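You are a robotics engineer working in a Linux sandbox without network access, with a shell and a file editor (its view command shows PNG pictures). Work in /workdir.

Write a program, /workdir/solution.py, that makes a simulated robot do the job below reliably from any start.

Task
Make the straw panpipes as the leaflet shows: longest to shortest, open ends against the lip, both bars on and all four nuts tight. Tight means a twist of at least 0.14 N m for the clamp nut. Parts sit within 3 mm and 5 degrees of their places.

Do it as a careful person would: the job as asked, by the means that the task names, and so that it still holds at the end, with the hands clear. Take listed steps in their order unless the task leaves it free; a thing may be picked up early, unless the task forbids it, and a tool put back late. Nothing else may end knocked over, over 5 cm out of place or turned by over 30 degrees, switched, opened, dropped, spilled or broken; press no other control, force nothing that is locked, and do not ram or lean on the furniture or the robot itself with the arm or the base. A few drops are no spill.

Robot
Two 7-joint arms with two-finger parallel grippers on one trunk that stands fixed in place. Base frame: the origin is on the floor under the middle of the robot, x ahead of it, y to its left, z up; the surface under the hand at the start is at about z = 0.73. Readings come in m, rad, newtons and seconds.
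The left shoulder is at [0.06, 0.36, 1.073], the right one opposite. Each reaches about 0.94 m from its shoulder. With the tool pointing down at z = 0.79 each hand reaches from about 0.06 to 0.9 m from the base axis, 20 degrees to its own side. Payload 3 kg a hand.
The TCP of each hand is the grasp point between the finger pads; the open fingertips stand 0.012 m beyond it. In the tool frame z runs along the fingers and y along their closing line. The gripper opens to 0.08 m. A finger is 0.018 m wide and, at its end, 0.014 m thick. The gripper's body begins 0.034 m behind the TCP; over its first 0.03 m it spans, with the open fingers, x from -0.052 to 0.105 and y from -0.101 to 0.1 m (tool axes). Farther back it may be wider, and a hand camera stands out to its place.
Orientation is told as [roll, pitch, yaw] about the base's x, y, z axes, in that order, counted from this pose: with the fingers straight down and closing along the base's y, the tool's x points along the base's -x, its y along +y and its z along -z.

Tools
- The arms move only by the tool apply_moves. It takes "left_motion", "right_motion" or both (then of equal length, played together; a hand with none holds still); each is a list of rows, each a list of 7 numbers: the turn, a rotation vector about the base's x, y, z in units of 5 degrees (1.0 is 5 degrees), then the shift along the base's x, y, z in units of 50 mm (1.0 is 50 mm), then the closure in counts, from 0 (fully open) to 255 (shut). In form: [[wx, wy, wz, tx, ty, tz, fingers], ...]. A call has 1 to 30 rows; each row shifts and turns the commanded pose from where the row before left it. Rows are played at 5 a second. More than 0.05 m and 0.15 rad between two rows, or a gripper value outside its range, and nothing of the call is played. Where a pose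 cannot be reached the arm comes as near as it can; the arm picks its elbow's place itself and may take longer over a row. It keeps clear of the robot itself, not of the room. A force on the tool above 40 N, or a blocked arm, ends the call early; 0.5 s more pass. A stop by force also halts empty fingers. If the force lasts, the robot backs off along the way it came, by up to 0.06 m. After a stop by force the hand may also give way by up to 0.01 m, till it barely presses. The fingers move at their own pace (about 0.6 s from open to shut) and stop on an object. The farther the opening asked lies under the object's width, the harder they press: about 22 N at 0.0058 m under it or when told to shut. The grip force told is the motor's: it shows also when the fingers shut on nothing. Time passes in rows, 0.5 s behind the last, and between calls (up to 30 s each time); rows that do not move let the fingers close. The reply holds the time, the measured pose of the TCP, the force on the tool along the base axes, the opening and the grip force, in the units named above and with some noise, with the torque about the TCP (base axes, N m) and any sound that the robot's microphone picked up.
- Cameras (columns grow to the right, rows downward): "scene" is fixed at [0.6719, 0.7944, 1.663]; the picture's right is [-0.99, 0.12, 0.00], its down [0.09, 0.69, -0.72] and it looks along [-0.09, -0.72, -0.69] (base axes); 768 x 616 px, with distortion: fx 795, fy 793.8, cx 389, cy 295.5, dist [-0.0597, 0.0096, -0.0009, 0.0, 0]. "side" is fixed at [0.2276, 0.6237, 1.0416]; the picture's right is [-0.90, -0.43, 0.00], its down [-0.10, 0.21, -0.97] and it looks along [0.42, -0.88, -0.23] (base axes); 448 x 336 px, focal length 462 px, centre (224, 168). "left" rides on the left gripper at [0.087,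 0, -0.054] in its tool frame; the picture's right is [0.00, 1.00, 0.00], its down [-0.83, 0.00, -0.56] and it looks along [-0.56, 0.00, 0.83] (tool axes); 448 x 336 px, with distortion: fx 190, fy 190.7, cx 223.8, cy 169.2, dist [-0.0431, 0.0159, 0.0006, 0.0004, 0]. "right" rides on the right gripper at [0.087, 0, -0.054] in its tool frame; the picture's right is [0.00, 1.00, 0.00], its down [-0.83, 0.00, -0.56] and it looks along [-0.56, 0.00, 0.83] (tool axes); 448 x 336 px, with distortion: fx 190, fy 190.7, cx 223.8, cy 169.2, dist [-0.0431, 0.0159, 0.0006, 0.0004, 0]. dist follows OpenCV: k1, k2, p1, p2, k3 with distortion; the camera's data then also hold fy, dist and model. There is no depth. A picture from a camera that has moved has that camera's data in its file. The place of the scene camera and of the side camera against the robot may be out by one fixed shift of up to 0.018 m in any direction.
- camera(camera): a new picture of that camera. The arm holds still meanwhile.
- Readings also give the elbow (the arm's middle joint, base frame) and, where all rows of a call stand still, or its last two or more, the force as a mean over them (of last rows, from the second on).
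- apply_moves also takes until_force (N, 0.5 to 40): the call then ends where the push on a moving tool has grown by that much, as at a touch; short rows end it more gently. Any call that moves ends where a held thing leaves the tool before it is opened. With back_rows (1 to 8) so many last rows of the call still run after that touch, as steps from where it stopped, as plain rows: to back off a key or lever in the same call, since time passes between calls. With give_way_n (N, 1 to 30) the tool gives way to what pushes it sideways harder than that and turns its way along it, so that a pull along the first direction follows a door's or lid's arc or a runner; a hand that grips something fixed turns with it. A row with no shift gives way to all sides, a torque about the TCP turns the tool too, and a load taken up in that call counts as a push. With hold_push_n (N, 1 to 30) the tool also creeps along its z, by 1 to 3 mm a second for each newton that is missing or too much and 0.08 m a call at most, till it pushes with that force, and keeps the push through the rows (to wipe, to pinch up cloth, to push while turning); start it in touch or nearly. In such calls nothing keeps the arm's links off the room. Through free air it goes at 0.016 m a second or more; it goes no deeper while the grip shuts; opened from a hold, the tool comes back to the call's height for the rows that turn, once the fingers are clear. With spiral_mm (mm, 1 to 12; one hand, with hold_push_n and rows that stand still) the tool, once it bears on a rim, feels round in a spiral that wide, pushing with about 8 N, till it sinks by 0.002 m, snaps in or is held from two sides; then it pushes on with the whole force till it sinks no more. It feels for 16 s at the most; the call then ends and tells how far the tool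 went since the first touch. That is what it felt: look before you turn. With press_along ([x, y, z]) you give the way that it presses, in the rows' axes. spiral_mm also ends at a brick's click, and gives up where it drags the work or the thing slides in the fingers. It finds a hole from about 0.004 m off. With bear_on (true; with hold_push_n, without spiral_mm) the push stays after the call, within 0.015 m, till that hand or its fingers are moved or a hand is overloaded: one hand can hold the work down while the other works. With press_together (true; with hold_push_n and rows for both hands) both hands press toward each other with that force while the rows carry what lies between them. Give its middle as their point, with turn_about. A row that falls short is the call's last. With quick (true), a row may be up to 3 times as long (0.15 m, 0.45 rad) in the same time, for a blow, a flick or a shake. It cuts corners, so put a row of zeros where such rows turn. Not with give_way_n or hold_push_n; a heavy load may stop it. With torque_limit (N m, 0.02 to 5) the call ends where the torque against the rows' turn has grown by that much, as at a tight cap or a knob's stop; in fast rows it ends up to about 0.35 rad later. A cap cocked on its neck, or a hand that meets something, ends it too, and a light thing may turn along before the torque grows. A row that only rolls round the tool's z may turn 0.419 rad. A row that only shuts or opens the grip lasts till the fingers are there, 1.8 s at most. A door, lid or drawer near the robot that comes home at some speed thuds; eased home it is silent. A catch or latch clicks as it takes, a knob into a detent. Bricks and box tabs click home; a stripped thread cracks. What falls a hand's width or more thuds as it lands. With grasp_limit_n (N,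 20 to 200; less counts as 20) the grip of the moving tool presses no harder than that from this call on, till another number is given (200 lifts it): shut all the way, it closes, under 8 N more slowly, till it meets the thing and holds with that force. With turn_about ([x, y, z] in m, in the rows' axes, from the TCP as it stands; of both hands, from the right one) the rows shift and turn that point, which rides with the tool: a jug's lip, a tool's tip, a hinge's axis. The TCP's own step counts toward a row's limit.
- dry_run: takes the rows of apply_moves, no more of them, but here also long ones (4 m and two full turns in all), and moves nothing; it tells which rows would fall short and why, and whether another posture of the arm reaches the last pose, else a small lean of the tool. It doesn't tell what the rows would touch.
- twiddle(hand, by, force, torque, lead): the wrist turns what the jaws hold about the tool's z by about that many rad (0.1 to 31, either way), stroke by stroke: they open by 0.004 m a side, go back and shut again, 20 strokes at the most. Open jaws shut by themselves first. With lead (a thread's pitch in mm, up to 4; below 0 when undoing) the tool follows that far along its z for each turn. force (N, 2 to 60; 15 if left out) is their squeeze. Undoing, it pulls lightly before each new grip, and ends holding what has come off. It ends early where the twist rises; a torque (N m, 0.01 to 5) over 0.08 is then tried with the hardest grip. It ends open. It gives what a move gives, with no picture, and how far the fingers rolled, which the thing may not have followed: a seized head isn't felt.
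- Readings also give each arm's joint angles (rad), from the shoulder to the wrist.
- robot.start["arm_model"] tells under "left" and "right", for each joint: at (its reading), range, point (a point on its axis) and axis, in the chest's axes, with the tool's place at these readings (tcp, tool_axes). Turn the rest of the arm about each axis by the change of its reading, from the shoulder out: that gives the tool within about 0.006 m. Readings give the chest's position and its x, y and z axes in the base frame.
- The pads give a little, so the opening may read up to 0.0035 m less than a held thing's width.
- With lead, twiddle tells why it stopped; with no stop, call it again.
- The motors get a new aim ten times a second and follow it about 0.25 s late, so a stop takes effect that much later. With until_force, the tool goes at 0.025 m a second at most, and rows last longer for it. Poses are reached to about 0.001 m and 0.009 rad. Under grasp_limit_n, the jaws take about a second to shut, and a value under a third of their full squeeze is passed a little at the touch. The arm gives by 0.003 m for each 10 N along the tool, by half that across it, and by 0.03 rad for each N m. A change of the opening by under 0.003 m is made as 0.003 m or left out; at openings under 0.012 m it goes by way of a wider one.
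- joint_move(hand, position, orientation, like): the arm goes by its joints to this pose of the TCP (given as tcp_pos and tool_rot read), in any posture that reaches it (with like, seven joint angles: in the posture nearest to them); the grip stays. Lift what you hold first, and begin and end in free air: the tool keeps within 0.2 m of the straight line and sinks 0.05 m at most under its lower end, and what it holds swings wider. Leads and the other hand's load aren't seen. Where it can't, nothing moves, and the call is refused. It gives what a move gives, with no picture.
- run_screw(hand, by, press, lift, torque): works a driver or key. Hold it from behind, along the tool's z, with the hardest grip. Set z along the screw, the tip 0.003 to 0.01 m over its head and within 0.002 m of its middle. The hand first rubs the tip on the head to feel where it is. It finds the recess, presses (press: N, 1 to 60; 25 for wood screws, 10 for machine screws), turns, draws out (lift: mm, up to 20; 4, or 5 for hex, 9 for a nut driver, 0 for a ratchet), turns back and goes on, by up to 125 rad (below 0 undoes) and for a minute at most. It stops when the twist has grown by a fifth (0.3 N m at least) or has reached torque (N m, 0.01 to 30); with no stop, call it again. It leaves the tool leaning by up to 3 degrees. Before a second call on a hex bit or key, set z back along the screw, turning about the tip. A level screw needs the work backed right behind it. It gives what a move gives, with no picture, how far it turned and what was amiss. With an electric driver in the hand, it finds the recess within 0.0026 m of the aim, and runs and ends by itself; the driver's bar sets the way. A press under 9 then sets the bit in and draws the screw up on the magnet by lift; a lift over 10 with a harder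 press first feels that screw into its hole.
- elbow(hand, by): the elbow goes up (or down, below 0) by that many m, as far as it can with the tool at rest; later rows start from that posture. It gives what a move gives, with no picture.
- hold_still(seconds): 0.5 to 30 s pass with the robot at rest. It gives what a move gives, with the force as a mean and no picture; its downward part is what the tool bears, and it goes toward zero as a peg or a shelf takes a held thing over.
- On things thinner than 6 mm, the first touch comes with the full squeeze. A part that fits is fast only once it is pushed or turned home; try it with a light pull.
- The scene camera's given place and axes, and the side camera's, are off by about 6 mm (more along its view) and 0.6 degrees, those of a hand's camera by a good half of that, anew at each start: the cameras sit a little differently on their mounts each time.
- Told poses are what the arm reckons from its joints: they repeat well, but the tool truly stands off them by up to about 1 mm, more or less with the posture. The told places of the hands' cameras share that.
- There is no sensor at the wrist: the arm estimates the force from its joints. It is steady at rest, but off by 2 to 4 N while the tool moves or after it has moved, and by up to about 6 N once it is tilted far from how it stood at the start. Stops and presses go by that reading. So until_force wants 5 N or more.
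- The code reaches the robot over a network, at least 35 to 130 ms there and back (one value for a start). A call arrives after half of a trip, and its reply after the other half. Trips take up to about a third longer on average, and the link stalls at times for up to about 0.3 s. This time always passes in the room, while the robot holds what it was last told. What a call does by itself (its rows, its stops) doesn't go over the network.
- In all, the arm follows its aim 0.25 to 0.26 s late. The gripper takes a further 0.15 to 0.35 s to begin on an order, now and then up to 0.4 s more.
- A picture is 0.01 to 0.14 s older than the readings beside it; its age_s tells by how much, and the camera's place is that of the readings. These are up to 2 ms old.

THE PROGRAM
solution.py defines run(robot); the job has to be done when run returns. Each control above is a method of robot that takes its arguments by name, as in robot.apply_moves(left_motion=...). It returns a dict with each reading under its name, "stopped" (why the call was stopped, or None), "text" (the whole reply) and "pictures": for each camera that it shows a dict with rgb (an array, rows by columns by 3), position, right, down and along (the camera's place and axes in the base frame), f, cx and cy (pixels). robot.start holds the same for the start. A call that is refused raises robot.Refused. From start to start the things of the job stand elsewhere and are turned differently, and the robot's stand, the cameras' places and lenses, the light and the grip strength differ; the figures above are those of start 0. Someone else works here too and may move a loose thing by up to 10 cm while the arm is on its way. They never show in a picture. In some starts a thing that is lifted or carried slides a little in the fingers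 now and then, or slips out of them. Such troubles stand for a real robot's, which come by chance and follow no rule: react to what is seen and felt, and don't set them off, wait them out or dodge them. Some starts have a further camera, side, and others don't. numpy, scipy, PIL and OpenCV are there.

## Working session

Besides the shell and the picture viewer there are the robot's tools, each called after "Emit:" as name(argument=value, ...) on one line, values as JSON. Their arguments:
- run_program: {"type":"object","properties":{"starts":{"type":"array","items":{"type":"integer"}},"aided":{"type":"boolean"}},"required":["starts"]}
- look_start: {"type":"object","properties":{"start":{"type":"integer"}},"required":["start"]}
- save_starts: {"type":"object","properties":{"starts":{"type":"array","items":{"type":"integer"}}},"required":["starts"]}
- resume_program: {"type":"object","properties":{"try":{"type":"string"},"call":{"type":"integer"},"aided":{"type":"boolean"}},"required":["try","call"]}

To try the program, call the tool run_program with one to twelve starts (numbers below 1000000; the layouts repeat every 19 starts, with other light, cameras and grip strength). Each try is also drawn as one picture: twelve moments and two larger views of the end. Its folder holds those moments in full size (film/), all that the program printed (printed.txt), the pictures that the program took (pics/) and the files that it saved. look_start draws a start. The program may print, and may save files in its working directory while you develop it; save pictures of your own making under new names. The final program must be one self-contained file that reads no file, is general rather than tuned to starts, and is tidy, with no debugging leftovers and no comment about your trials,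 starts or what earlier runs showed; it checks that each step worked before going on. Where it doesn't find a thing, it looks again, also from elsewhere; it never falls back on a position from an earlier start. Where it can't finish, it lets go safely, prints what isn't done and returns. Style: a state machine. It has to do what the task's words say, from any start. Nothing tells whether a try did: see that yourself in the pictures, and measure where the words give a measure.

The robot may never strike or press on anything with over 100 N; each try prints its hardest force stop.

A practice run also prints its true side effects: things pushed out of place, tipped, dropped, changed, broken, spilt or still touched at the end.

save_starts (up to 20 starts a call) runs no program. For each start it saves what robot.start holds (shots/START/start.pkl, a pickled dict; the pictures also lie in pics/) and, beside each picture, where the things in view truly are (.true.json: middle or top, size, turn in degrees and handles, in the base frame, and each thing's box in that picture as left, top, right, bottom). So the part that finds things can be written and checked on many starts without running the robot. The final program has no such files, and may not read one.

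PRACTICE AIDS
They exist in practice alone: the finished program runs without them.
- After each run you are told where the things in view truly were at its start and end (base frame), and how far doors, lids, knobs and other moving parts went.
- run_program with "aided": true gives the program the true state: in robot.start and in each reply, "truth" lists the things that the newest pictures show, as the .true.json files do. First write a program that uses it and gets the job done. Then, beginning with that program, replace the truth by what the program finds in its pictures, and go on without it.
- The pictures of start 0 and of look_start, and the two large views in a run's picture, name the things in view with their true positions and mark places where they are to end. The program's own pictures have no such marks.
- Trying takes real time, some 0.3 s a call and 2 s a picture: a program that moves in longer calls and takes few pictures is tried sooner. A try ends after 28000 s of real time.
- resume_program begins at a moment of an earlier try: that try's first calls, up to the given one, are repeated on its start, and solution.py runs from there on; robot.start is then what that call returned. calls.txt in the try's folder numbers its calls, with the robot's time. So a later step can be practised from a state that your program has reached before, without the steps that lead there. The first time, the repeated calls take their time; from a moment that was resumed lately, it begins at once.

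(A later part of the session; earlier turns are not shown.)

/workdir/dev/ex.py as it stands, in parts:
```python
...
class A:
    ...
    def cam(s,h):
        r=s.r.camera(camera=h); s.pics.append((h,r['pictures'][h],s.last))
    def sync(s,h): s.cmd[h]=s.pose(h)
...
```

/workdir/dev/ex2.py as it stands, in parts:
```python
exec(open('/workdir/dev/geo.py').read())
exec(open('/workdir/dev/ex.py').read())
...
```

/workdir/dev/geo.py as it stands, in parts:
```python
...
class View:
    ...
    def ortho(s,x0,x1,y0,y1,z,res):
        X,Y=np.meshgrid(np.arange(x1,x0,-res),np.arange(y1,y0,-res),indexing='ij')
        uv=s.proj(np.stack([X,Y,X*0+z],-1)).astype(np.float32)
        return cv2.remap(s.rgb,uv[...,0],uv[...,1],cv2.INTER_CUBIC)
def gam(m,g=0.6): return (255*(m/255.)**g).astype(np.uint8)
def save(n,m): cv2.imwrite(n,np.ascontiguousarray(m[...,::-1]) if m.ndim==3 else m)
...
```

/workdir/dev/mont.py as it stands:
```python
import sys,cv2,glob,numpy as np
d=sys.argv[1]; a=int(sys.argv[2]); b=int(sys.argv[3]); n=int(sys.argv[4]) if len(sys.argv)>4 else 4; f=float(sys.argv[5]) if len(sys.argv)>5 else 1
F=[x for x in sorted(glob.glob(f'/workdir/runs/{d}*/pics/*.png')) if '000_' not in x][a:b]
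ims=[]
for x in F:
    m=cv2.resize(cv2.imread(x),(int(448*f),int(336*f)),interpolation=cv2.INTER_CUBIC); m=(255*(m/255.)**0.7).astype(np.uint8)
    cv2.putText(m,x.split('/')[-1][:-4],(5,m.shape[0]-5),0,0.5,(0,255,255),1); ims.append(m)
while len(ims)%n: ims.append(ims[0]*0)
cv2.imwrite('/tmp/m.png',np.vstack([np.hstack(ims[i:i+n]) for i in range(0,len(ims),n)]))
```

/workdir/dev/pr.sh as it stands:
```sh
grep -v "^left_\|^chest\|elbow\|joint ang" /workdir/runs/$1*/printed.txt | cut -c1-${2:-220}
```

```bash
cd /workdir; cat runs/007_start0/solution.py; echo ------; cat runs/012_start0/solution.py; echo -----; cat runs/013_start0/solution.py; echo ----; cat runs/004_start0/solution.py; python3 -c "
import numpy as np; print(np.load('dev/c0.npy'),np.load('dev/c1.npy'))"; ls pics start0/pics
```

```text
exec(open('/workdir/dev/ex2.py').read())
def run(robot):
    a=A(robot); h='right'; V=rot(0,0,0)
    a.go('left',[0.45,0.35,1.05],V)
    f=frame(a,C1[6:].copy())
    go2(a,h,place(f,[0.050,0.012,0.05]),V,0); go2(a,h,place(f,[0.050,0.012,0.0145]),V,0,step=0.01)
    for k in range(1,5): go2(a,h,place(f,[0.047-0.009*k,0.012,0.0145]),V,0,step=0.003)
    go2(a,h,place(f,[0.050-0.036,0.012,0.0145]),V,0);go2(a,h,place(f,[0.050-0.036,0.012,0.06]),V,0)
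    f[0]-=0.036; f=frame(a,f)
    B=truth(a,'bar'); truth(a,'frame')
    b=min(B,key=lambda t:t['size'][0]); c=b['centre']; yaw=b['yaw']+180
    R=rot(0,0,yaw)
    go2(a,h,[c[0],c[1]-0.0005,0.80],R,G(0.03)); go2(a,h,[c[0],c[1]-0.0005,0.757],R,G(0.03),step=0.015); a.cam(h)
    a.grip(h,255); a.hold(h,0.5)
    go2(a,h,[c[0],c[1]-0.0005,0.80],R,255,step=0.015); a.hold(h,0.5); a.cam(h)
    R=rot(0,0,90+np.degrees(f[3])); q=place(f,[0.0296,0,0])
    go2(a,h,[*q[:2],0.80],R,255); go2(a,h,[*q[:2],0.792],R,255,step=0.004);a.cam(h)
    go2(a,h,[*q[:2],0.769],R,255,step=0.003,until_force=6); a.cam(h)
    a.grip(h,G(0.024)); go2(a,h,[*q[:2],0.82],R,G(0.024)); a.cam(h)
    truth(a,'bar'); f=frame(a,f)
    pickle.dump((a.pics,f),open('pics4.pkl','wb'))
------
exec(open('/workdir/dev/ex2.py').read())
def run(robot):
    a=begin(robot)
    h='right'; V=rot(0,0,0); f=np.array([0.59716,-0.21951,0.73597,-0.0028]); s=place(f,STUD[0])
    c=np.array([0.824,-0.501,0.738]); R=rot(0,-5,0)
    go2(a,h,c+[0,0,0.08],R,G(0.036)); a.cam(h); trim(a,h)
    go2(a,h,c+[0.001,0,0.0105],R,G(0.036),step=0.02); a.cam(h); a.grip(h,255); tr(a,h,'nut')
    go2(a,h,c+[0,0,0.06],R,255); a.cam(h); tr(a,h,'nut')
    R=rot(0,-12,0); c=np.array([0.76,-0.54,0.743])
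    go2(a,h,c+[0,0,0.05],R,255); go2(a,h,c+[0,0,0.012],R,255,step=0.01); tr(a,h,'nut'); a.grip(h,G(0.036)); tr(a,h,'nut')
    go2(a,h,c+[0,0,0.04],V,G(0.036),tail=1); a.cam(h); v=HView(a.pics[-1][1],a.last,h,C1[:6]); trim(a,h)
    c=nut_simple(v,c,0.75); print(c)
    go2(a,h,c,V,G(0.036),step=0.01,tail=1); a.grip(h,255); a.cam(h); off=c-a.pose(h)[0]; print('off',off); off[1]=0
    go2(a,h,c+[0,0,0.07],V,255); tr(a,h,'nut')
    go2(a,h,s+[0,0,0.035],V,255); trim(a,h)
    for d in(0.003,0.002,0.0012,0):
        go2(a,h,s-off+[d,0,0.018],V,255,step=0.005,tail=1); trim(a,h); a.cam(h)
        go2(a,h,s-off+[d,0,0.008],V,255,step=0.002,tail=2); tr(a,h,'nut frame'); a.cam(h)
        go2(a,h,s-off+[d,0,0.022],V,255,step=0.01)
    go2(a,h,s-off+[0,0,0.008],V,255,step=0.003,tail=2); tr(a,h,'nut frame')
    a.grip(h,G(0.03)); tr(a,h,'nut frame')
    z=0.7805; go2(a,h,[*s[:2],z],V,G(0.03)); a.cam(h)
    roll(a,h,-1.3,G(0.03),step=0.4)
    for k in range(6):
        roll(a,h,5.0,G(0.03),step=0.41); a.grip(h,255)
        roll(a,h,-5.0,255,0,step=0.41); a.grip(h,G(0.03)); a.cam(h); tr(a,h,'nut frame')
    pickle.dump(a.pics,open('pics6.pkl','wb'))
-----
exec(open('/workdir/dev/ex2.py').read())
def run(robot):
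    a=begin(robot); h='right'
    with quiet(): roll(a,h,5.0,G(0.03),step=0.41); a.grip(h,255); roll(a,h,-3.0,255,step=0.41)
    stat(a,h,'3.0')
    for k in range(10):
        with quiet(): roll(a,h,-0.2,255,step=0.1)
        stat(a,h,'%.1f'%(3.2+0.2*k))
        y=a.r.camera(camera='scene')['truth'][0]['yaw']
        if y<-93: return
    with quiet(): a.grip(h,G(0.03)); roll(a,h,5.0,G(0.03),step=0.41); a.grip(h,255)
    for k in range(25):
        with quiet(): roll(a,h,-0.2,255,step=0.1)
        stat(a,h,'%.1f'%(5.2+0.2*k))
        y=a.r.camera(camera='scene')['truth'][0]['yaw']
        if y<-93: break
    with quiet(): a.grip(h,G(0.03))
    stat(a,h,'open')
----
exec(open('/workdir/dev/ex.py').read())
def run(robot):
    a=A(robot); h='right'
    a.go('left',[0.45,0.35,1.05],rot(0,0,0))
    a.go(h,[0.70,-0.22,0.85],rot(0,0,0))
    for i in range(3): a.hold(h,0.5)
    a.go(h,[0.70,-0.22,0.85],rot(0,0,0))
    for k in range(1,4): a.go(h,[0.70+0.0003*k,-0.22,0.85],rot(0,0,0))
    for k in range(1,4): a.go(h,[0.7009,-0.22+0.0003*k,0.85],rot(0,0,0))
    for k in range(1,6): a.go(h,[0.7009,-0.2191,0.85],rot(0,0,0.1*k))
    a.hold(h,2)
    def look(t,dist,yaw,el):
        R=rot(0,el,yaw); al=R@np.array([-0.56,0,0.83]); al/=np.linalg.norm(al)
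        p=np.array(t)-al*dist-R@np.array([0.087,0,-0.054])
        a.go(h,p,R,tail=2); a.hold(h,0.5); a.cam(h)
    for t,d,y,e in [((0.68,-0.22,0.74),0.22,0,20),((0.68,-0.22,0.74),0.22,0,0),((0.68,-0.22,0.74),0.22,-45,0),((0.68,-0.22,0.74),0.22,-85,0),
        ((0.68,-0.33,0.74),0.16,-45,0),((0.68,-0.33,0.74),0.16,0,0),((0.68,-0.33,0.74),0.16,0,20),((0.68,-0.33,0.74),0.16,45,0),((0.68,-0.33,0.74),0.16,90,0),((0.68,-0.33,0.74),0.16,135,10),((0.68,-0.33,0.74),0.16,180,10),
        ((0.68,-0.22,0.74),0.2,180,10),((0.68,-0.12,0.74),0.16,180,15),((0.68,-0.12,0.74),0.16,135,10),((0.68,-0.12,0.74),0.16,90,0),((0.68,-0.12,0.74),0.16,45,0),((0.68,-0.12,0.74),0.16,0,0),((0.68,-0.12,0.74),0.16,0,20),
        ((0.78,-0.12,0.74),0.16,0,0),((0.78,-0.12,0.74),0.16,45,0),((0.74,-0.22,0.74),0.16,0,0),((0.58,-0.22,0.74),0.22,0,20),((0.57,-0.1,0.74),0.16,0,20),((0.57,-0.34,0.74),0.16,0,20)]:
        look(t,d,y,e)
    a.go(h,[0.6,-0.3,0.95],rot(0,0,0))
    for g in (100,150,180,200,220,240,255):
        a.go(h,[0.6,-0.3,0.95],rot(0,0,0),g); a.cam(h)
    # look at the right gripper with the left camera
    a.go(h,[0.5,-0.08,0.93],rot(0,0,0),180)
    a.go('left',[0.5,0.12,0.95],rot(0,-50,-90)); a.cam('left')
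    a.go(h,[0.5,-0.12,0.93],rot(0,0,90),180); a.cam('left')
    pickle.dump(a.pics,open('pics2.pkl','wb'))
[-1.97096278e-03  3.21647995e-03 -2.27261395e-03  1.67865331e-03
 -3.46254264e-03 -1.87204872e-03  6.32089095e-01 -2.19761650e-01
  7.36611559e-01  7.27474306e-04  2.39923220e-02] [-2.05297886e-03  2.34469546e-03 -8.91574648e-04  8.00901454e-05
 -3.30499054e-03 -2.97052193e-03  6.32466198e-01 -2.20320924e-01
  7.35965790e-01 -3.45522610e-04]
pics:

start0/pics:
000_left.json
000_left.png
000_right.json
000_right.png
000_scene.json
000_scene.png
000_side.json
000_side.png
```

```bash
cd /workdir; python3 dev/mont.py 007 0 16 4 1; ls runs/007_start0/pics | wc -l
```

```text
30
```

View /tmp/m.png

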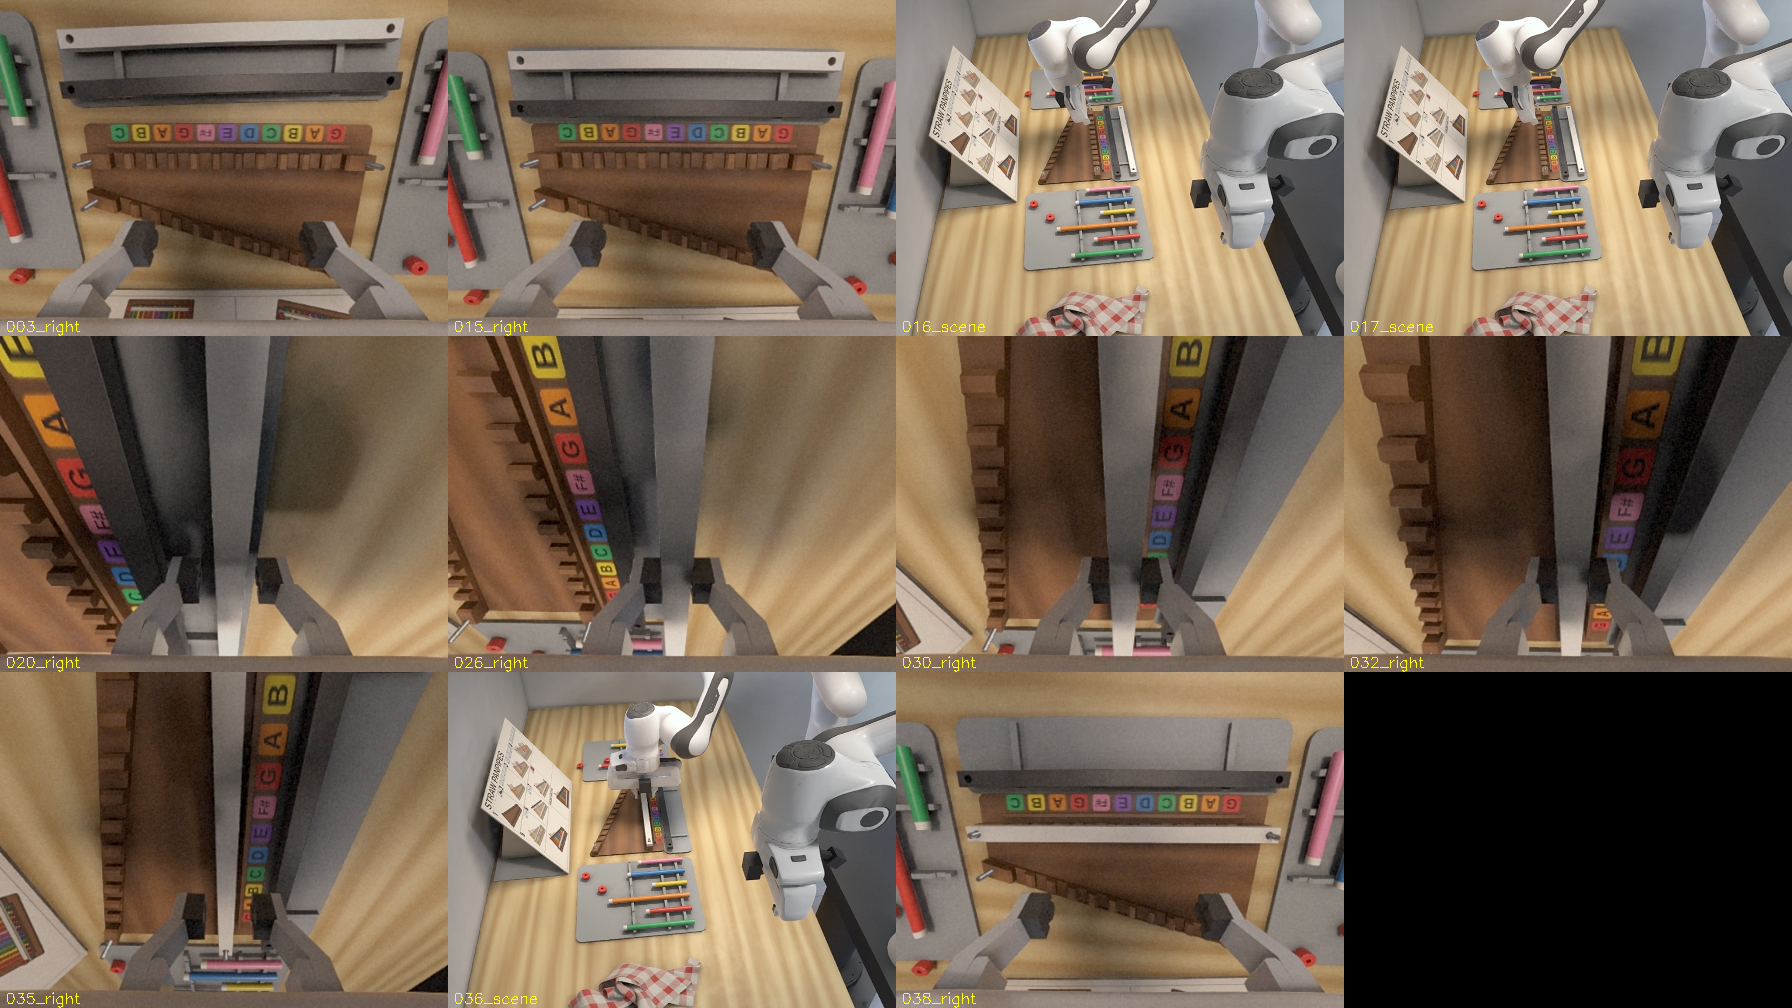

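```bash
cd /workdir; for r in 013 014 015 017; do echo == $r; sh dev/pr.sh $r 190 | tail -32; done; grep -n "TRUTH" runs/012_start0/printed.txt | cut -c1-160
```

```text
== 013
3.0 yaw 40.2 z 0.7797 F [-2.2, -1.3, 0.7] Tz 0.06 w 0.0213 | frame [0.688, -0.221] -90.0 nut 0.771 -135.0 []
3.2 yaw 28.7 z 0.7796 F [0.7, -1.9, 2.0] Tz 0.04 w 0.0213 | frame [0.688, -0.221] -90.0 nut 0.771 -146.0 []
3.4 yaw 17.3 z 0.7796 F [-2.4, -0.2, 1.8] Tz 0.17 w 0.0213 | frame [0.688, -0.221] -90.0 nut 0.771 -158.0 []
3.6 yaw 5.7 z 0.7798 F [1.2, -2.4, 0.0] Tz 0.05 w 0.0213 | frame [0.688, -0.22] -90.0 nut 0.771 -169.0 []
3.8 yaw -5.8 z 0.7798 F [-2.9, 0.8, 0.8] Tz 0.13 w 0.0213 | frame [0.688, -0.22] -90.0 nut 0.771 179.0 []
4.0 yaw -17.0 z 0.7798 F [-1.0, -1.2, 0.8] Tz 0.12 w 0.0213 | frame [0.688, -0.22] -90.0 nut 0.771 168.0 []
4.2 yaw -28.6 z 0.7797 F [-1.5, -0.2, -0.7] Tz 0.14 w 0.0213 | frame [0.688, -0.22] -90.0 nut 0.771 157.0 []
4.4 yaw -40.2 z 0.7802 F [1.1, -0.4, 3.1] Tz 0.05 w 0.0213 | frame [0.688, -0.221] -90.0 nut 0.772 145.0 []
4.6 yaw -51.8 z 0.7801 F [0.2, -2.2, 1.8] Tz 0.09 w 0.0213 | frame [0.688, -0.22] -90.0 nut 0.772 134.0 []
4.8 yaw -63.0 z 0.7802 F [-1.9, -1.5, 0.1] Tz 0.15 w 0.0213 | frame [0.688, -0.22] -90.0 nut 0.772 122.0 []
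5.0 yaw -74.4 z 0.7798 F [-0.8, 0.5, 2.0] Tz 0.01 w 0.0213 | frame [0.688, -0.22] -90.0 nut 0.771 111.0 []
5.2 yaw -159.6 z 0.7805 F [-1.6, 0.0, 1.7] Tz 0.0 w 0.0206 | frame [0.687, -0.22] -90.0 nut 0.771 99.0 []
5.4 yaw -170.8 z 0.7804 F [0.8, -0.8, 1.2] Tz 0.15 w 0.0206 | frame [0.687, -0.22] -90.0 nut 0.771 88.0 []
5.6 yaw 177.5 z 0.7804 F [-0.1, -1.4, 0.9] Tz 0.03 w 0.0206 | frame [0.687, -0.22] -90.0 nut 0.771 76.0 []
5.8 yaw 166.3 z 0.7804 F [2.0, -2.8, 1.5] Tz 0.07 w 0.0206 | frame [0.687, -0.22] -90.0 nut 0.771 65.0 []
6.0 yaw 154.7 z 0.7803 F [0.2, -0.6, 2.1] Tz 0.12 w 0.0206 | frame [0.687, -0.22] -90.0 nut 0.771 53.0 []
6.2 yaw 143.3 z 0.7803 F [0.2, -2.6, 1.3] Tz 0.15 w 0.0206 | frame [0.687, -0.22] -90.0 nut 0.771 42.0 []
6.4 yaw 131.9 z 0.7803 F [-2.7, 1.0, 1.7] Tz 0.17 w 0.0206 | frame [0.687, -0.22] -90.0 nut 0.771 31.0 []
6.6 yaw 120.4 z 0.7803 F [-2.6, -0.7, 2.4] Tz 0.06 w 0.0206 | frame [0.687, -0.22] -90.0 nut 0.771 19.0 []
6.8 yaw 108.9 z 0.7802 F [-1.9, -1.7, 0.6] Tz 0.06 w 0.0206 | frame [0.687, -0.22] -90.0 nut 0.771 8.0 []
7.0 yaw 97.4 z 0.7802 F [-0.8, 0.0, 1.2] Tz 0.09 w 0.0206 | frame [0.687, -0.22] -90.0 nut 0.771 -4.0 []
7.2 yaw 86.0 z 0.7802 F [-1.1, -0.3, 0.7] Tz 0.08 w 0.0206 | frame [0.687, -0.22] -90.0 nut 0.771 -15.0 []
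7.4 yaw 74.5 z 0.7802 F [-1.6, -0.3, 0.5] Tz 0.07 w 0.0206 | frame [0.687, -0.22] -90.0 nut 0.771 -27.0 []
7.6 yaw 63.0 z 0.7801 F [-1.2, 0.3, 0.2] Tz 0.16 w 0.0206 | frame [0.687, -0.22] -90.0 nut 0.771 -38.0 []
7.8 yaw 51.8 z 0.7801 F [-0.1, -0.2, -0.7] Tz 0.18 w 0.0206 | frame [0.688, -0.22] -90.0 nut 0.771 -50.0 []
8.0 yaw 40.2 z 0.7801 F [-0.5, 1.0, 1.6] Tz 0.25 w 0.021 | frame [0.688, -0.22] -90.0 nut 0.771 -56.0 []
8.2 yaw 28.7 z 0.7801 F [-0.7, -1.4, 2.8] Tz 0.21 w 0.021 | frame [0.688, -0.22] -90.0 nut 0.771 -56.0 []
8.4 yaw 17.0 z 0.7801 F [-0.6, -0.4, 2.4] Tz 0.01 w 0.0203 | frame [0.688, -0.22] -91.0 nut 0.771 -56.0 []
8.6 yaw 6.0 z 0.7801 F [0.9, 1.2, 0.5] Tz 0.29 w 0.0199 | frame [0.686, -0.221] -91.0 nut 0.771 -61.0 []
8.8 yaw -5.6 z 0.7801 F [-1.0, -0.8, 1.4] Tz 0.29 w 0.0199 | frame [0.663, -0.229] -100.0 nut 0.771 -72.0 []
open yaw -5.6 z 0.7801 F [-1.6, -0.4, 1.5] Tz 0.18 w 0.0297 | frame [0.663, -0.229] -100.0 nut 0.771 -72.0 []
== 014
begin yaw 63.0 z 0.7802 F [-1.2, 0.4, 0.2] Tz 0.13 w 0.0206 | frame [0.687, -0.22] -90.0 nut 0.771 -38.0 []
gripped yaw 150.0 z 0.7810 F [-0.9, -1.3, 3.5] Tz 0.15 w 0.021 | frame [0.687, -0.22] -90.0 nut 0.771 -38.0 []
pressed yaw 150.0 z 0.7810 F [-2.3, -1.9, 9.2] Tz 0.14 w 0.021 | frame [0.687, -0.22] -90.0 nut 0.771 -38.0 []
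0.15 yaw 141.5 z 0.7810 F [-6.0, -4.4, 8.4] Tz 0.2 w 0.021 | frame [0.688, -0.22] -90.0 nut 0.771 -47.0 []
0.30 yaw 133.2 z 0.7807 F [-2.3, -2.9, 6.1] Tz 0.34 w 0.021 | frame [0.688, -0.22] -91.0 nut 0.771 -53.0 []
0.45 yaw 124.3 z 0.7803 F [-0.3, -1.9, 6.5] Tz 0.2 w 0.0213 | frame [0.688, -0.22] -91.0 nut 0.771 -53.0 []
0.60 yaw 115.8 z 0.7798 F [2.8, 0.6, 5.6] Tz 0.13 w 0.0206 | frame [0.688, -0.22] -91.0 nut 0.771 -53.0 []
0.75 yaw 106.9 z 0.7796 F [-1.4, 0.0, 7.1] Tz 0.0 w 0.0199 | frame [0.688, -0.22] -91.0 nut 0.771 -53.0 []
0.90 yaw 98.6 z 0.7794 F [-1.5, 0.2, 5.0] Tz 0.14 w 0.0199 | frame [0.688, -0.22] -91.0 nut 0.771 -58.0 []
1.05 yaw 90.2 z 0.7794 F [-0.2, 1.2, 6.2] Tz 0.26 w 0.0199 | frame [0.686, -0.221] -91.0 nut 0.771 -66.0 []
1.20 yaw 81.5 z 0.7790 F [-0.6, 0.6, 5.4] Tz 0.26 w 0.0206 | frame [0.686, -0.221] -91.0 nut 0.771 -67.0 []
1.35 yaw 72.8 z 0.7786 F [-3.3, 0.8, 6.0] Tz 0.31 w 0.0213 | frame [0.686, -0.221] -91.0 nut 0.771 -68.0 []
1.50 yaw 64.2 z 0.7783 F [-2.1, -1.5, 5.5] Tz 0.23 w 0.0213 | frame [0.686, -0.221] -91.0 nut 0.771 -68.0 []
1.65 yaw 55.5 z 0.7782 F [-1.4, -1.7, 4.5] Tz 0.06 w 0.021 | frame [0.686, -0.221] -91.0 nut 0.771 -68.0 []
1.80 yaw 46.7 z 0.7779 F [-0.7, -1.1, 0.5] Tz 0.03 w 0.0199 | frame [0.686, -0.221] -91.0 nut 0.771 -68.0 []
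1.95 yaw 38.3 z 0.7778 F [-1.5, 0.7, 1.0] Tz 0.02 w 0.0199 | frame [0.671, -0.225] -97.0 nut 0.771 -74.0 []
open yaw 38.3 z 0.7778 F [-1.3, 0.5, 1.1] Tz 0.01 w 0.0297 | frame [0.671, -0.225] -97.0 nut 0.771 -74.0 []
== 015
1 [0.05, 0.05, 0.03, 0.15, 0.16] [0.9 0.3 0.  0.1 0. ] -87.0
-1 [0.1, 0.1, 0.1, 0.11, 0.1] [0.4 0.2 0.1 0.  0. ] -89.0
1 [0.06, -0.02, -0.04, 0.09, 0.09] [0. 0. 0. 0. 0.] -87.0
-1 [0.25, 0.25, 0.23, 0.08, 0.08] [-0.1  0.1  0.   0.   0. ] -89.0
1 [-0.16, -0.15, -0.13, 0.07, 0.07] [-9.5 -9.  -8.7  0.   0. ] -87.0
-1 [0.07, 0.11, 0.12, 0.04, 0.04] [0.3 0.  0.  0.  0. ] -89.0
1 [-0.25, -0.22, -0.21, -0.02, -0.02] [-9.8 -9.4 -9.1  0.1  0. ] -87.0
-1 [0.07, 0.07, 0.08, 0.04, 0.04] [-0.1  0.   0.   0.   0. ] -89.0
1 [-0.1, -0.03, -0.01, 0.11, 0.1] [-0.5 -0.2  0.   0.   0. ] -87.0
-1 [0.25, 0.21, 0.22, 0.11, 0.11] [ 0.   0.1  0.  -0.1  0. ] -89.0
1 [-0.02, 0.03, 0.06, 0.18, 0.18] [-0.8 -0.2  0.   0.   0. ] -87.0
-1 [0.29, 0.27, 0.28, 0.15, 0.15] [ 0.3  0.1  0.  -0.1  0. ] -89.0
bar [-0.02  0.   -0.32]
bar [-0.03  0.03 -0.35]
bar [ 0.01 -0.02 -0.33]
== 017
right 0 0.81 every row is in reach | right hand would fall short: row 1 (row 1: the arm is stretched; short by 0.008 m and 0.035 rad; no clear posture reaches the last pose from here; it doe
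right 5 0.825 every row is in reach | right hand would fall short: row 1 (row 1: the arm is stretched; short by 0.007 m and 0.017 rad; no clear posture reaches the last pose from here; it do
right 10 0.84 every row is in reach | right hand would fall short: row 1 (row 1: the arm is stretched; short by 0.007 m and 0.017 rad; no clear posture reaches the last pose from here; it do
right 15 0.855 every row is in reach | right hand would fall short: row 1 (row 1: the arm is stretched; short by 0.008 m and 0.017 rad; no clear posture reaches the last pose from here)
left 0 0.81 every row is in reach | left hand would fall short: row 1 (row 1: the arm is stretched; short by 0.008 m and 0.0 rad; no clear posture reaches the last pose from here; it does wi
left 5 0.825 every row is in reach | left hand would fall short: row 1 (row 1: the arm is stretched; short by 0.007 m and 0.0 rad; no clear posture reaches the last pose from here; it does w
left 10 0.84 every row is in reach | left hand would fall short: row 1 (row 1: the arm is stretched; short by 0.006 m and 0.0 rad; no clear posture reaches the last pose from here; it does w
left 15 0.855 every row is in reach | left hand would fall short: row 1 (row 1: the arm is stretched; short by 0.007 m and 0.0 rad; no clear posture reaches the last pose from here)
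gripped yaw 65.0 z 0.7800 F [-3.8, -2.9, 2.3] Tz 0.15 w 0.0206 | frame [0.688, -0.22] -90.0 nut 0.771 -39.0 []
1 yaw 57.4 z 0.7800 F [-1.2, -0.7, 0.0] Tz 0.26 w 0.0206 | frame [0.687, -0.22] -90.0 nut 0.771 -46.0 []
2 yaw 49.2 z 0.7800 F [1.8, -1.2, 1.8] Tz 0.36 w 0.0206 | frame [0.687, -0.22] -91.0 nut 0.771 -55.0 []
3 yaw 41.2 z 0.7800 F [1.6, -1.0, 0.8] Tz 0.3 w 0.0206 | frame [0.675, -0.224] -95.0 nut 0.771 -61.0 []
open yaw 41.2 z 0.7804 F [1.1, -1.3, 0.6] Tz 0.14 w 0.0318 | frame [0.675, -0.224] -95.0 nut 0.771 -61.0 []
4:   TRUTH [([0.798, 0.025, 0.743], -90.0, 0), ([0.824, -0.5, 0.738], -48.0, 12)]
6:   TRUTH [([0.798, 0.025, 0.743], -90.0, 0), ([0.823, -0.501, 0.788], -48.0, 12)]
9:   TRUTH [([0.798, 0.025, 0.743], -90.0, 0), ([0.761, -0.54, 0.745], -47.0, 4)]
11:   TRUTH [([0.798, 0.025, 0.743], -90.0, 0), ([0.761, -0.54, 0.743], -45.0, 0)]
18:   TRUTH [([0.798, 0.025, 0.743], -90.0, 0), ([0.761, -0.54, 0.813], -45.0, 0)]
22:   TRUTH [([0.688, -0.219, 0.752], -90.0, 0), ([0.798, 0.025, 0.743], -90.0, 0), ([0.632, -0.071, 0.782], -45.0, 3)]
26:   TRUTH [([0.688, -0.219, 0.752], -90.0, 0), ([0.798, 0.025, 0.743], -90.0, 0), ([0.63, -0.071, 0.781], -45.0, 6)]
30:   TRUTH [([0.689, -0.22, 0.752], -90.0, 0), ([0.798, 0.025, 0.743], -90.0, 0), ([0.628, -0.072, 0.777], -48.0, 0)]
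34:   TRUTH [([0.688, -0.219, 0.752], -90.0, 0), ([0.798, 0.025, 0.743], -90.0, 0), ([0.627, -0.071, 0.777], -49.0, 0)]
37:   TRUTH [([0.688, -0.22, 0.752], -90.0, 0), ([0.798, 0.025, 0.743], -90.0, 0), ([0.627, -0.072, 0.777], -50.0, 0)]
39:   TRUTH [([0.688, -0.22, 0.752], -90.0, 0), ([0.798, 0.025, 0.743], -90.0, 0), ([0.627, -0.072, 0.777], -50.0, 0)]
46:   TRUTH [([0.689, -0.22, 0.752], -90.0, 0), ([0.798, 0.025, 0.743], -90.0, 0), ([0.628, -0.072, 0.776], 23.0, 0)]
51:   TRUTH [([0.688, -0.22, 0.752], -90.0, 0), ([0.798, 0.025, 0.743], -90.0, 0), ([0.627, -0.072, 0.775], 96.0, 0)]
56:   TRUTH [([0.688, -0.221, 0.752], -90.0, 0), ([0.798, 0.025, 0.743], -90.0, 0), ([0.628, -0.072, 0.774], 172.0, 0)]
61:   TRUTH [([0.688, -0.22, 0.752], -90.0, 0), ([0.798, 0.025, 0.743], -90.0, 0), ([0.627, -0.072, 0.774], -114.0, 0)]
66:   TRUTH [([0.688, -0.22, 0.752], -90.0, 0), ([0.798, 0.025, 0.743], -90.0, 0), ([0.627, -0.072, 0.773], -41.0, 0)]
71:   TRUTH [([0.688, -0.22, 0.752], -90.0, 0), ([0.798, 0.025, 0.743], -90.0, 0), ([0.627, -0.071, 0.772], 37.0, 0)]
```

```bash
cd /workdir; cat runs/014_start0/solution.py | head -30; cat runs/015_start0/solution.py | head -30; python3 - <<'E'
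exec(open('dev/geo.py').read())
ims=[]
for n in (0,7,10,18):
    s=pickle.load(open(f'shots/{n}/start.pkl','rb')); v=View(s['pictures']['scene'])
    m=v.ortho(0.2,1.05,-0.95,0.65,0.73,0.002).copy()
    for x in np.arange(0.3,1.01,0.1): r=int((1.05-x)/0.002); m[r,:]=(0,255,255); cv2.putText(m,'%.1f'%x,(2,r-2),0,0.4,(0,255,255),1)
    for y in np.arange(-0.8,0.61,0.2): r=int((0.65-y)/0.002); m[:,r]=(0,255,255); cv2.putText(m,'%.1f'%y,(r+2,12),0,0.4,(0,255,255),1)
    ims.append(m)
save('/tmp/m.png',np.vstack([np.hstack(ims[:2]),np.hstack(ims[2:])]))
E
```

```text
exec(open('/workdir/dev/ex2.py').read())
def run(robot):
    a=begin(robot); h='right'
    stat(a,h,'begin')
    with quiet():
        a.grip(h,G(0.03)); p,R=a.cmd[h]; go2(a,h,p+[0,0,0.001],rot(0,0,150),G(0.03)); a.grip(h,255); p,R=a.cmd[h]
    stat(a,h,'gripped')
    with quiet(): go2(a,h,p-[0,0,0.004],R,255,step=0.002)
    stat(a,h,'pressed')
    for k in range(14):
        with quiet(): roll(a,h,-0.15,255,step=0.1)
        stat(a,h,'%.2f'%(0.15+0.15*k))
        y=a.r.camera(camera='scene')['truth'][0]['yaw']
        if y<-94: break
    with quiet(): a.grip(h,G(0.03))
    stat(a,h,'open')
exec(open('/workdir/dev/ex2.py').read())
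def yawcam(a,h):
    p=a.r.camera(camera=h)['pictures'][h]; r=p['right']; return np.arctan2(r[1],r[0])*1000
def run(robot):
    a=begin(robot); h='right'; f=np.array([0.59716,-0.21951,0.73597,-0.0028]); s=place(f,[0.0296,0.125,0])
    R=rot(0,0,90); O=G(0.024)
    with quiet():
        go2(a,h,[*s[:2],0.80],R,O); trim(a,h); go2(a,h,[*s[:2],0.767],R,O,step=0.01)
    for k in range(12):
        sg=1 if k%2==0 else -1
        with quiet(): a.grip(h,255); roll(a,h,sg*0.07,255,step=0.04)
        o=[a.last[h+'_torque'][2]]; y=[yawcam(a,h)]
        for j in range(2):
            L=robot.hold_still(seconds=0.5); o.append(L[h+'_torque'][2]); y.append(yawcam(a,h))
        with quiet(): a.grip(h,O)
        o.append(a.last[h+'_torque'][2]); y.append(yawcam(a,h)); L=robot.hold_still(seconds=0.5); o.append(L[h+'_torque'][2]); y.append(yawcam(a,h))
        print(sg,o,np.round(np.array(y)-y[-1],1),a.r.camera(camera='scene')['truth'][0]['yaw'])
    # weigh bar, then frame by its end block
    with quiet():
        go2(a,h,[*s[:2],0.80],R,O); s=place(f,[0.0296,0,0]); go2(a,h,[*s[:2],0.80],R,O); go2(a,h,[*s[:2],0.767],R,O,step=0.01)
    for k in range(3):
        with quiet(): a.grip(h,255); go2(a,h,[*s[:2],0.771],R,255)
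        F=robot.hold_still(seconds=2)[h+'_mean force']
        with quiet(): a.grip(h,O)
        print('bar',np.array(F)-robot.hold_still(seconds=2)[h+'_mean force'])
        with quiet(): go2(a,h,[*s[:2],0.767],R,O)
```

View /tmp/m.png

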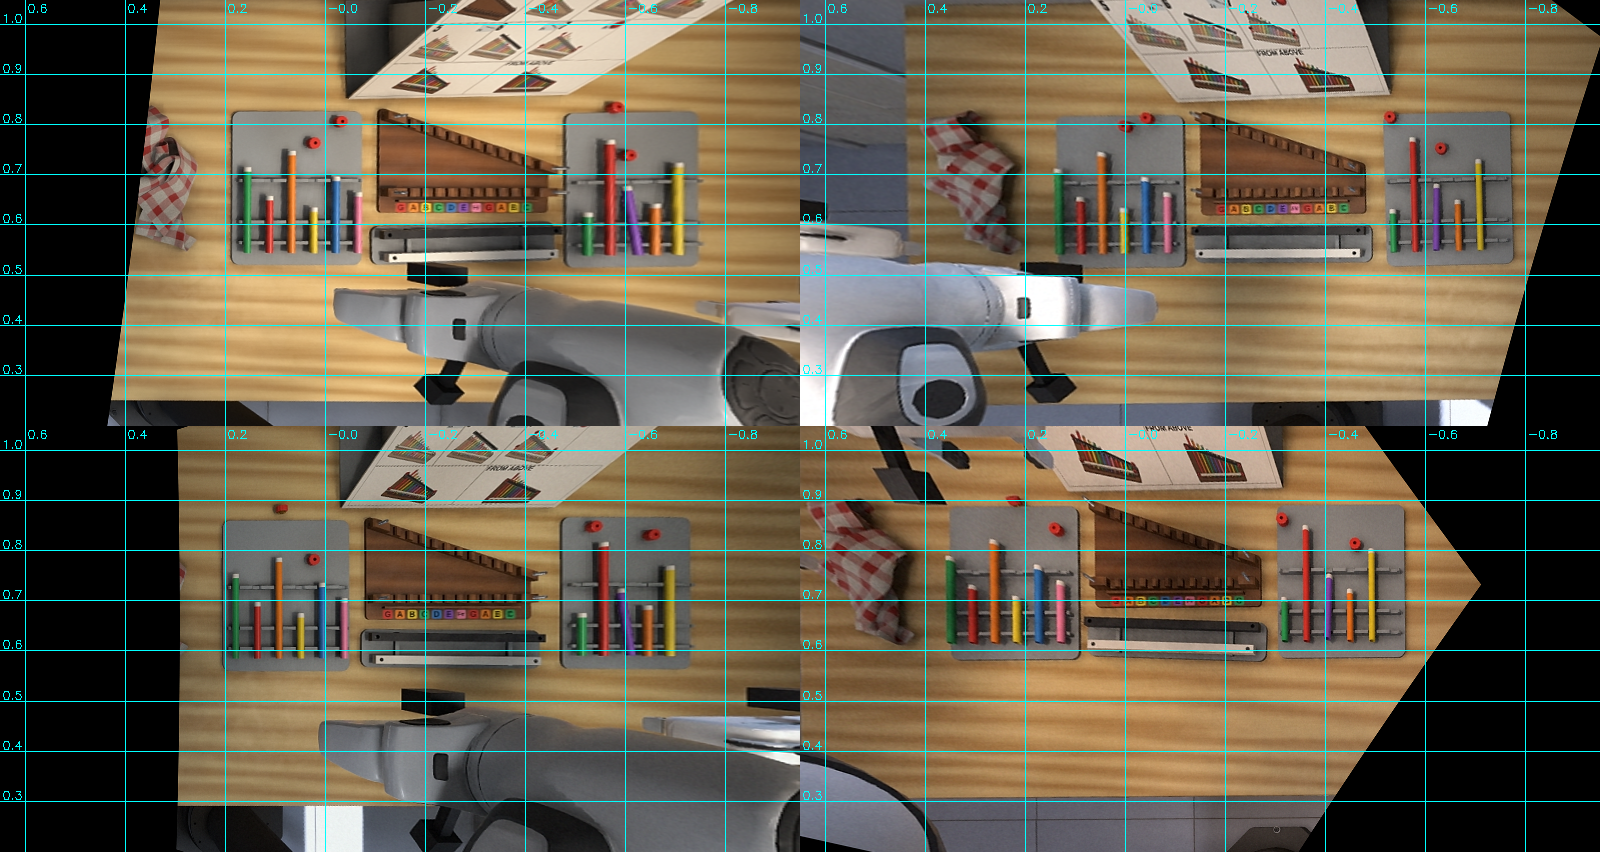

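```bash
cd /workdir; sh dev/pr.sh 007 150 | grep "^go" | head -24; python3 - <<'E'
exec(open('dev/geo.py').read())
P=pickle.load(open('runs/012_start0/pics6.pkl','rb'))
ims=[]
for i in (0,1,2,3,4,5,6,11,13,14,16,18):
    h,pic,st=P[i]; m=np.asarray(pic['rgb'])[150:290,154:294]
    m=gam(cv2.resize(m,None,fx=2.6,fy=2.6,interpolation=cv2.INTER_CUBIC),0.7).copy(); cv2.putText(m,str(i),(5,15),0,0.5,(0,255,255),1); ims.append(m)
save('/tmp/m.png',np.vstack([np.hstack(ims[i:i+4]) for i in (0,4,8)]))
E
```

```text
go left [0.45 0.35 1.05] err [ 1.1 -0.4 -0.1] [0. 0. 0.] None F [-1.5, 1.7, 1.0] [-0.16, -0.14, -0.07] w 0.0801 0.1 1.34 2.1
go right [ 0.6825 -0.2203  0.866 ] err [-0.3662 -0.2618 -0.2658] [-3.7574  1.9341  1.3717] None F [-1.6, -1.2, 1.7] [0.21, -0.11, 0.08] w 0.0801 0.0 1
go right [ 0.6825 -0.2084  0.786 ] err [-0.9162 -0.3653  0.7342] [-3.994  3.008 -3.994] None F [-0.9, -0.6, 4.1] [0.06, 0.11, 0.13] w 0.0801 0.0 1.13 
go right [ 0.6825 -0.2084  0.7505] err [ 0.3838 -0.6653 -0.2658] [-3.994  3.008 -3.994] None F [-1.5, -0.6, 2.0] [0.05, 0.01, 0.01] w 0.0801 0.0 1.3 7
go right [ 0.6705 -0.2084  0.7505] err [ 0.0838 -0.4657 -0.1658] [-3.996  2.008 -3.996] None F [1.2, -1.0, 1.4] [0.12, 0.18, 0.08] w 0.0801 0.0 1.27 8
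go right [ 0.6615 -0.2084  0.7505] err [ 0.3838 -0.066   0.3342] [-3.996  2.008 -3.996] None F [0.3, -0.4, 1.4] [0.15, 0.03, 0.08] w 0.0801 0.0 1.51 1
go right [ 0.6525 -0.2084  0.7505] err [ 0.5838 -0.3664 -0.1658] [-3.997  3.004 -1.994] None F [1.3, -0.2, 1.3] [0.19, 0.2, 0.12] w 0.0801 0.1 1.93 11
go right [ 0.6435 -0.2084  0.7505] err [-0.0162 -0.1667  0.1342] [-3.994  3.008 -3.994] None F [0.5, -1.7, 0.9] [0.34, 0.08, 0.09] w 0.0801 0.0 2.13 1
go right [ 0.6465 -0.2084  0.7505] err [ 0.1838 -0.3666 -0.0658] [-3.994  3.008 -3.994] None F [-1.0, -1.1, 1.1] [0.19, 0.05, 0.07] w 0.0801 0.0 0.81 
go right [ 0.6465 -0.2084  0.796 ] err [ 0.1838 -0.3666 -0.0658] [-3.994  3.008 -3.994] None F [-0.9, 0.1, -0.4] [0.06, 0.03, 0.02] w 0.0801 0.1 0.66 
go right [ 0.6465 -0.2204  0.866 ] err [ 0.1843 -0.0653 -0.1658] [ 1.8801 -2.0658 -0.6821] None F [-1.7, -2.0, 3.4] [0.33, -0.09, 0.07] w 0.0801 0.1 0
go right [ 0.529  -0.2195  0.8   ] err [ 0.2 -0.1 -0.1] [-0.0036 -4.     -1.7963] None F [-2.2, -0.3, 1.1] [0.02, -0.12, 0.13] w 0.0297 0.0 2.17 20.1
go right [ 0.529  -0.2195  0.757 ] err [ 0.   0.2 -0.3] [-2.0038 -1.9962 -3.7943] None F [-1.4, 1.1, 2.2] [-0.09, -0.03, 0.22] w 0.0297 0.1 0.79 21.3
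go right [ 0.529  -0.2195  0.757 ] err [ 0.   0.4 -0.2] [-2.0038 -1.9962 -3.7943] None F [-1.2, 1.0, 2.2] [-0.11, -0.03, 0.22] w 0.0154 22.1 1.09 22.5
go right [ 0.529  -0.2195  0.8   ] err [-0.3  0.  -0.4] [-1.0018 -1.9991 -1.7953] None F [0.4, 0.8, 1.5] [-0.05, 0.1, 0.16] w 0.0154 22.3 1.25 24.7
go right [ 0.6269 -0.2198  0.8   ] err [-0.0865  0.2283 -0.7   ] [ 0.      0.     -0.3531] None F [-2.2, -1.1, -1.6] [0.09, -0.08, 0.17] w 0.0154 21.9
go right [ 0.6269 -0.2198  0.792 ] err [-0.1865  0.2283 -0.2   ] [-0.0042 -2.      0.6469] None F [-0.4, -0.5, -0.2] [0.04, 0.11, 0.13] w 0.0154 21.9 
go right [ 0.6269 -0.2198  0.769 ] err [ 0.5135  0.1283 -0.6   ] [-2.0042 -1.9958  0.6489] None F [-1.2, -0.2, 0.4] [0.08, -0.02, 0.16] w 0.0154 21.5 
go right [ 0.6269 -0.2198  0.769 ] err [-0.1865  0.4283 -0.6   ] [-2.0042 -1.9958  0.6489] None F [-1.0, 0.3, 0.2] [0.04, -0.03, 0.15] w 0.0241 0.1 1.
go right [ 0.6269 -0.2198  0.82  ] err [-0.5865 -0.2717 -0.7   ] [-2.0042 -1.9958  0.6489] None F [-0.9, -0.4, 1.9] [0.12, -0.03, 0.06] w 0.0241 0.0 0
go right [ 0.6473 -0.2199  0.866 ] err [1.0136 0.2782 0.1342] [-1.8811 -2.0649 -0.3179] None F [-2.1, -1.6, 2.2] [0.22, -0.14, -0.06] w 0.0798 0.1 2.1
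```

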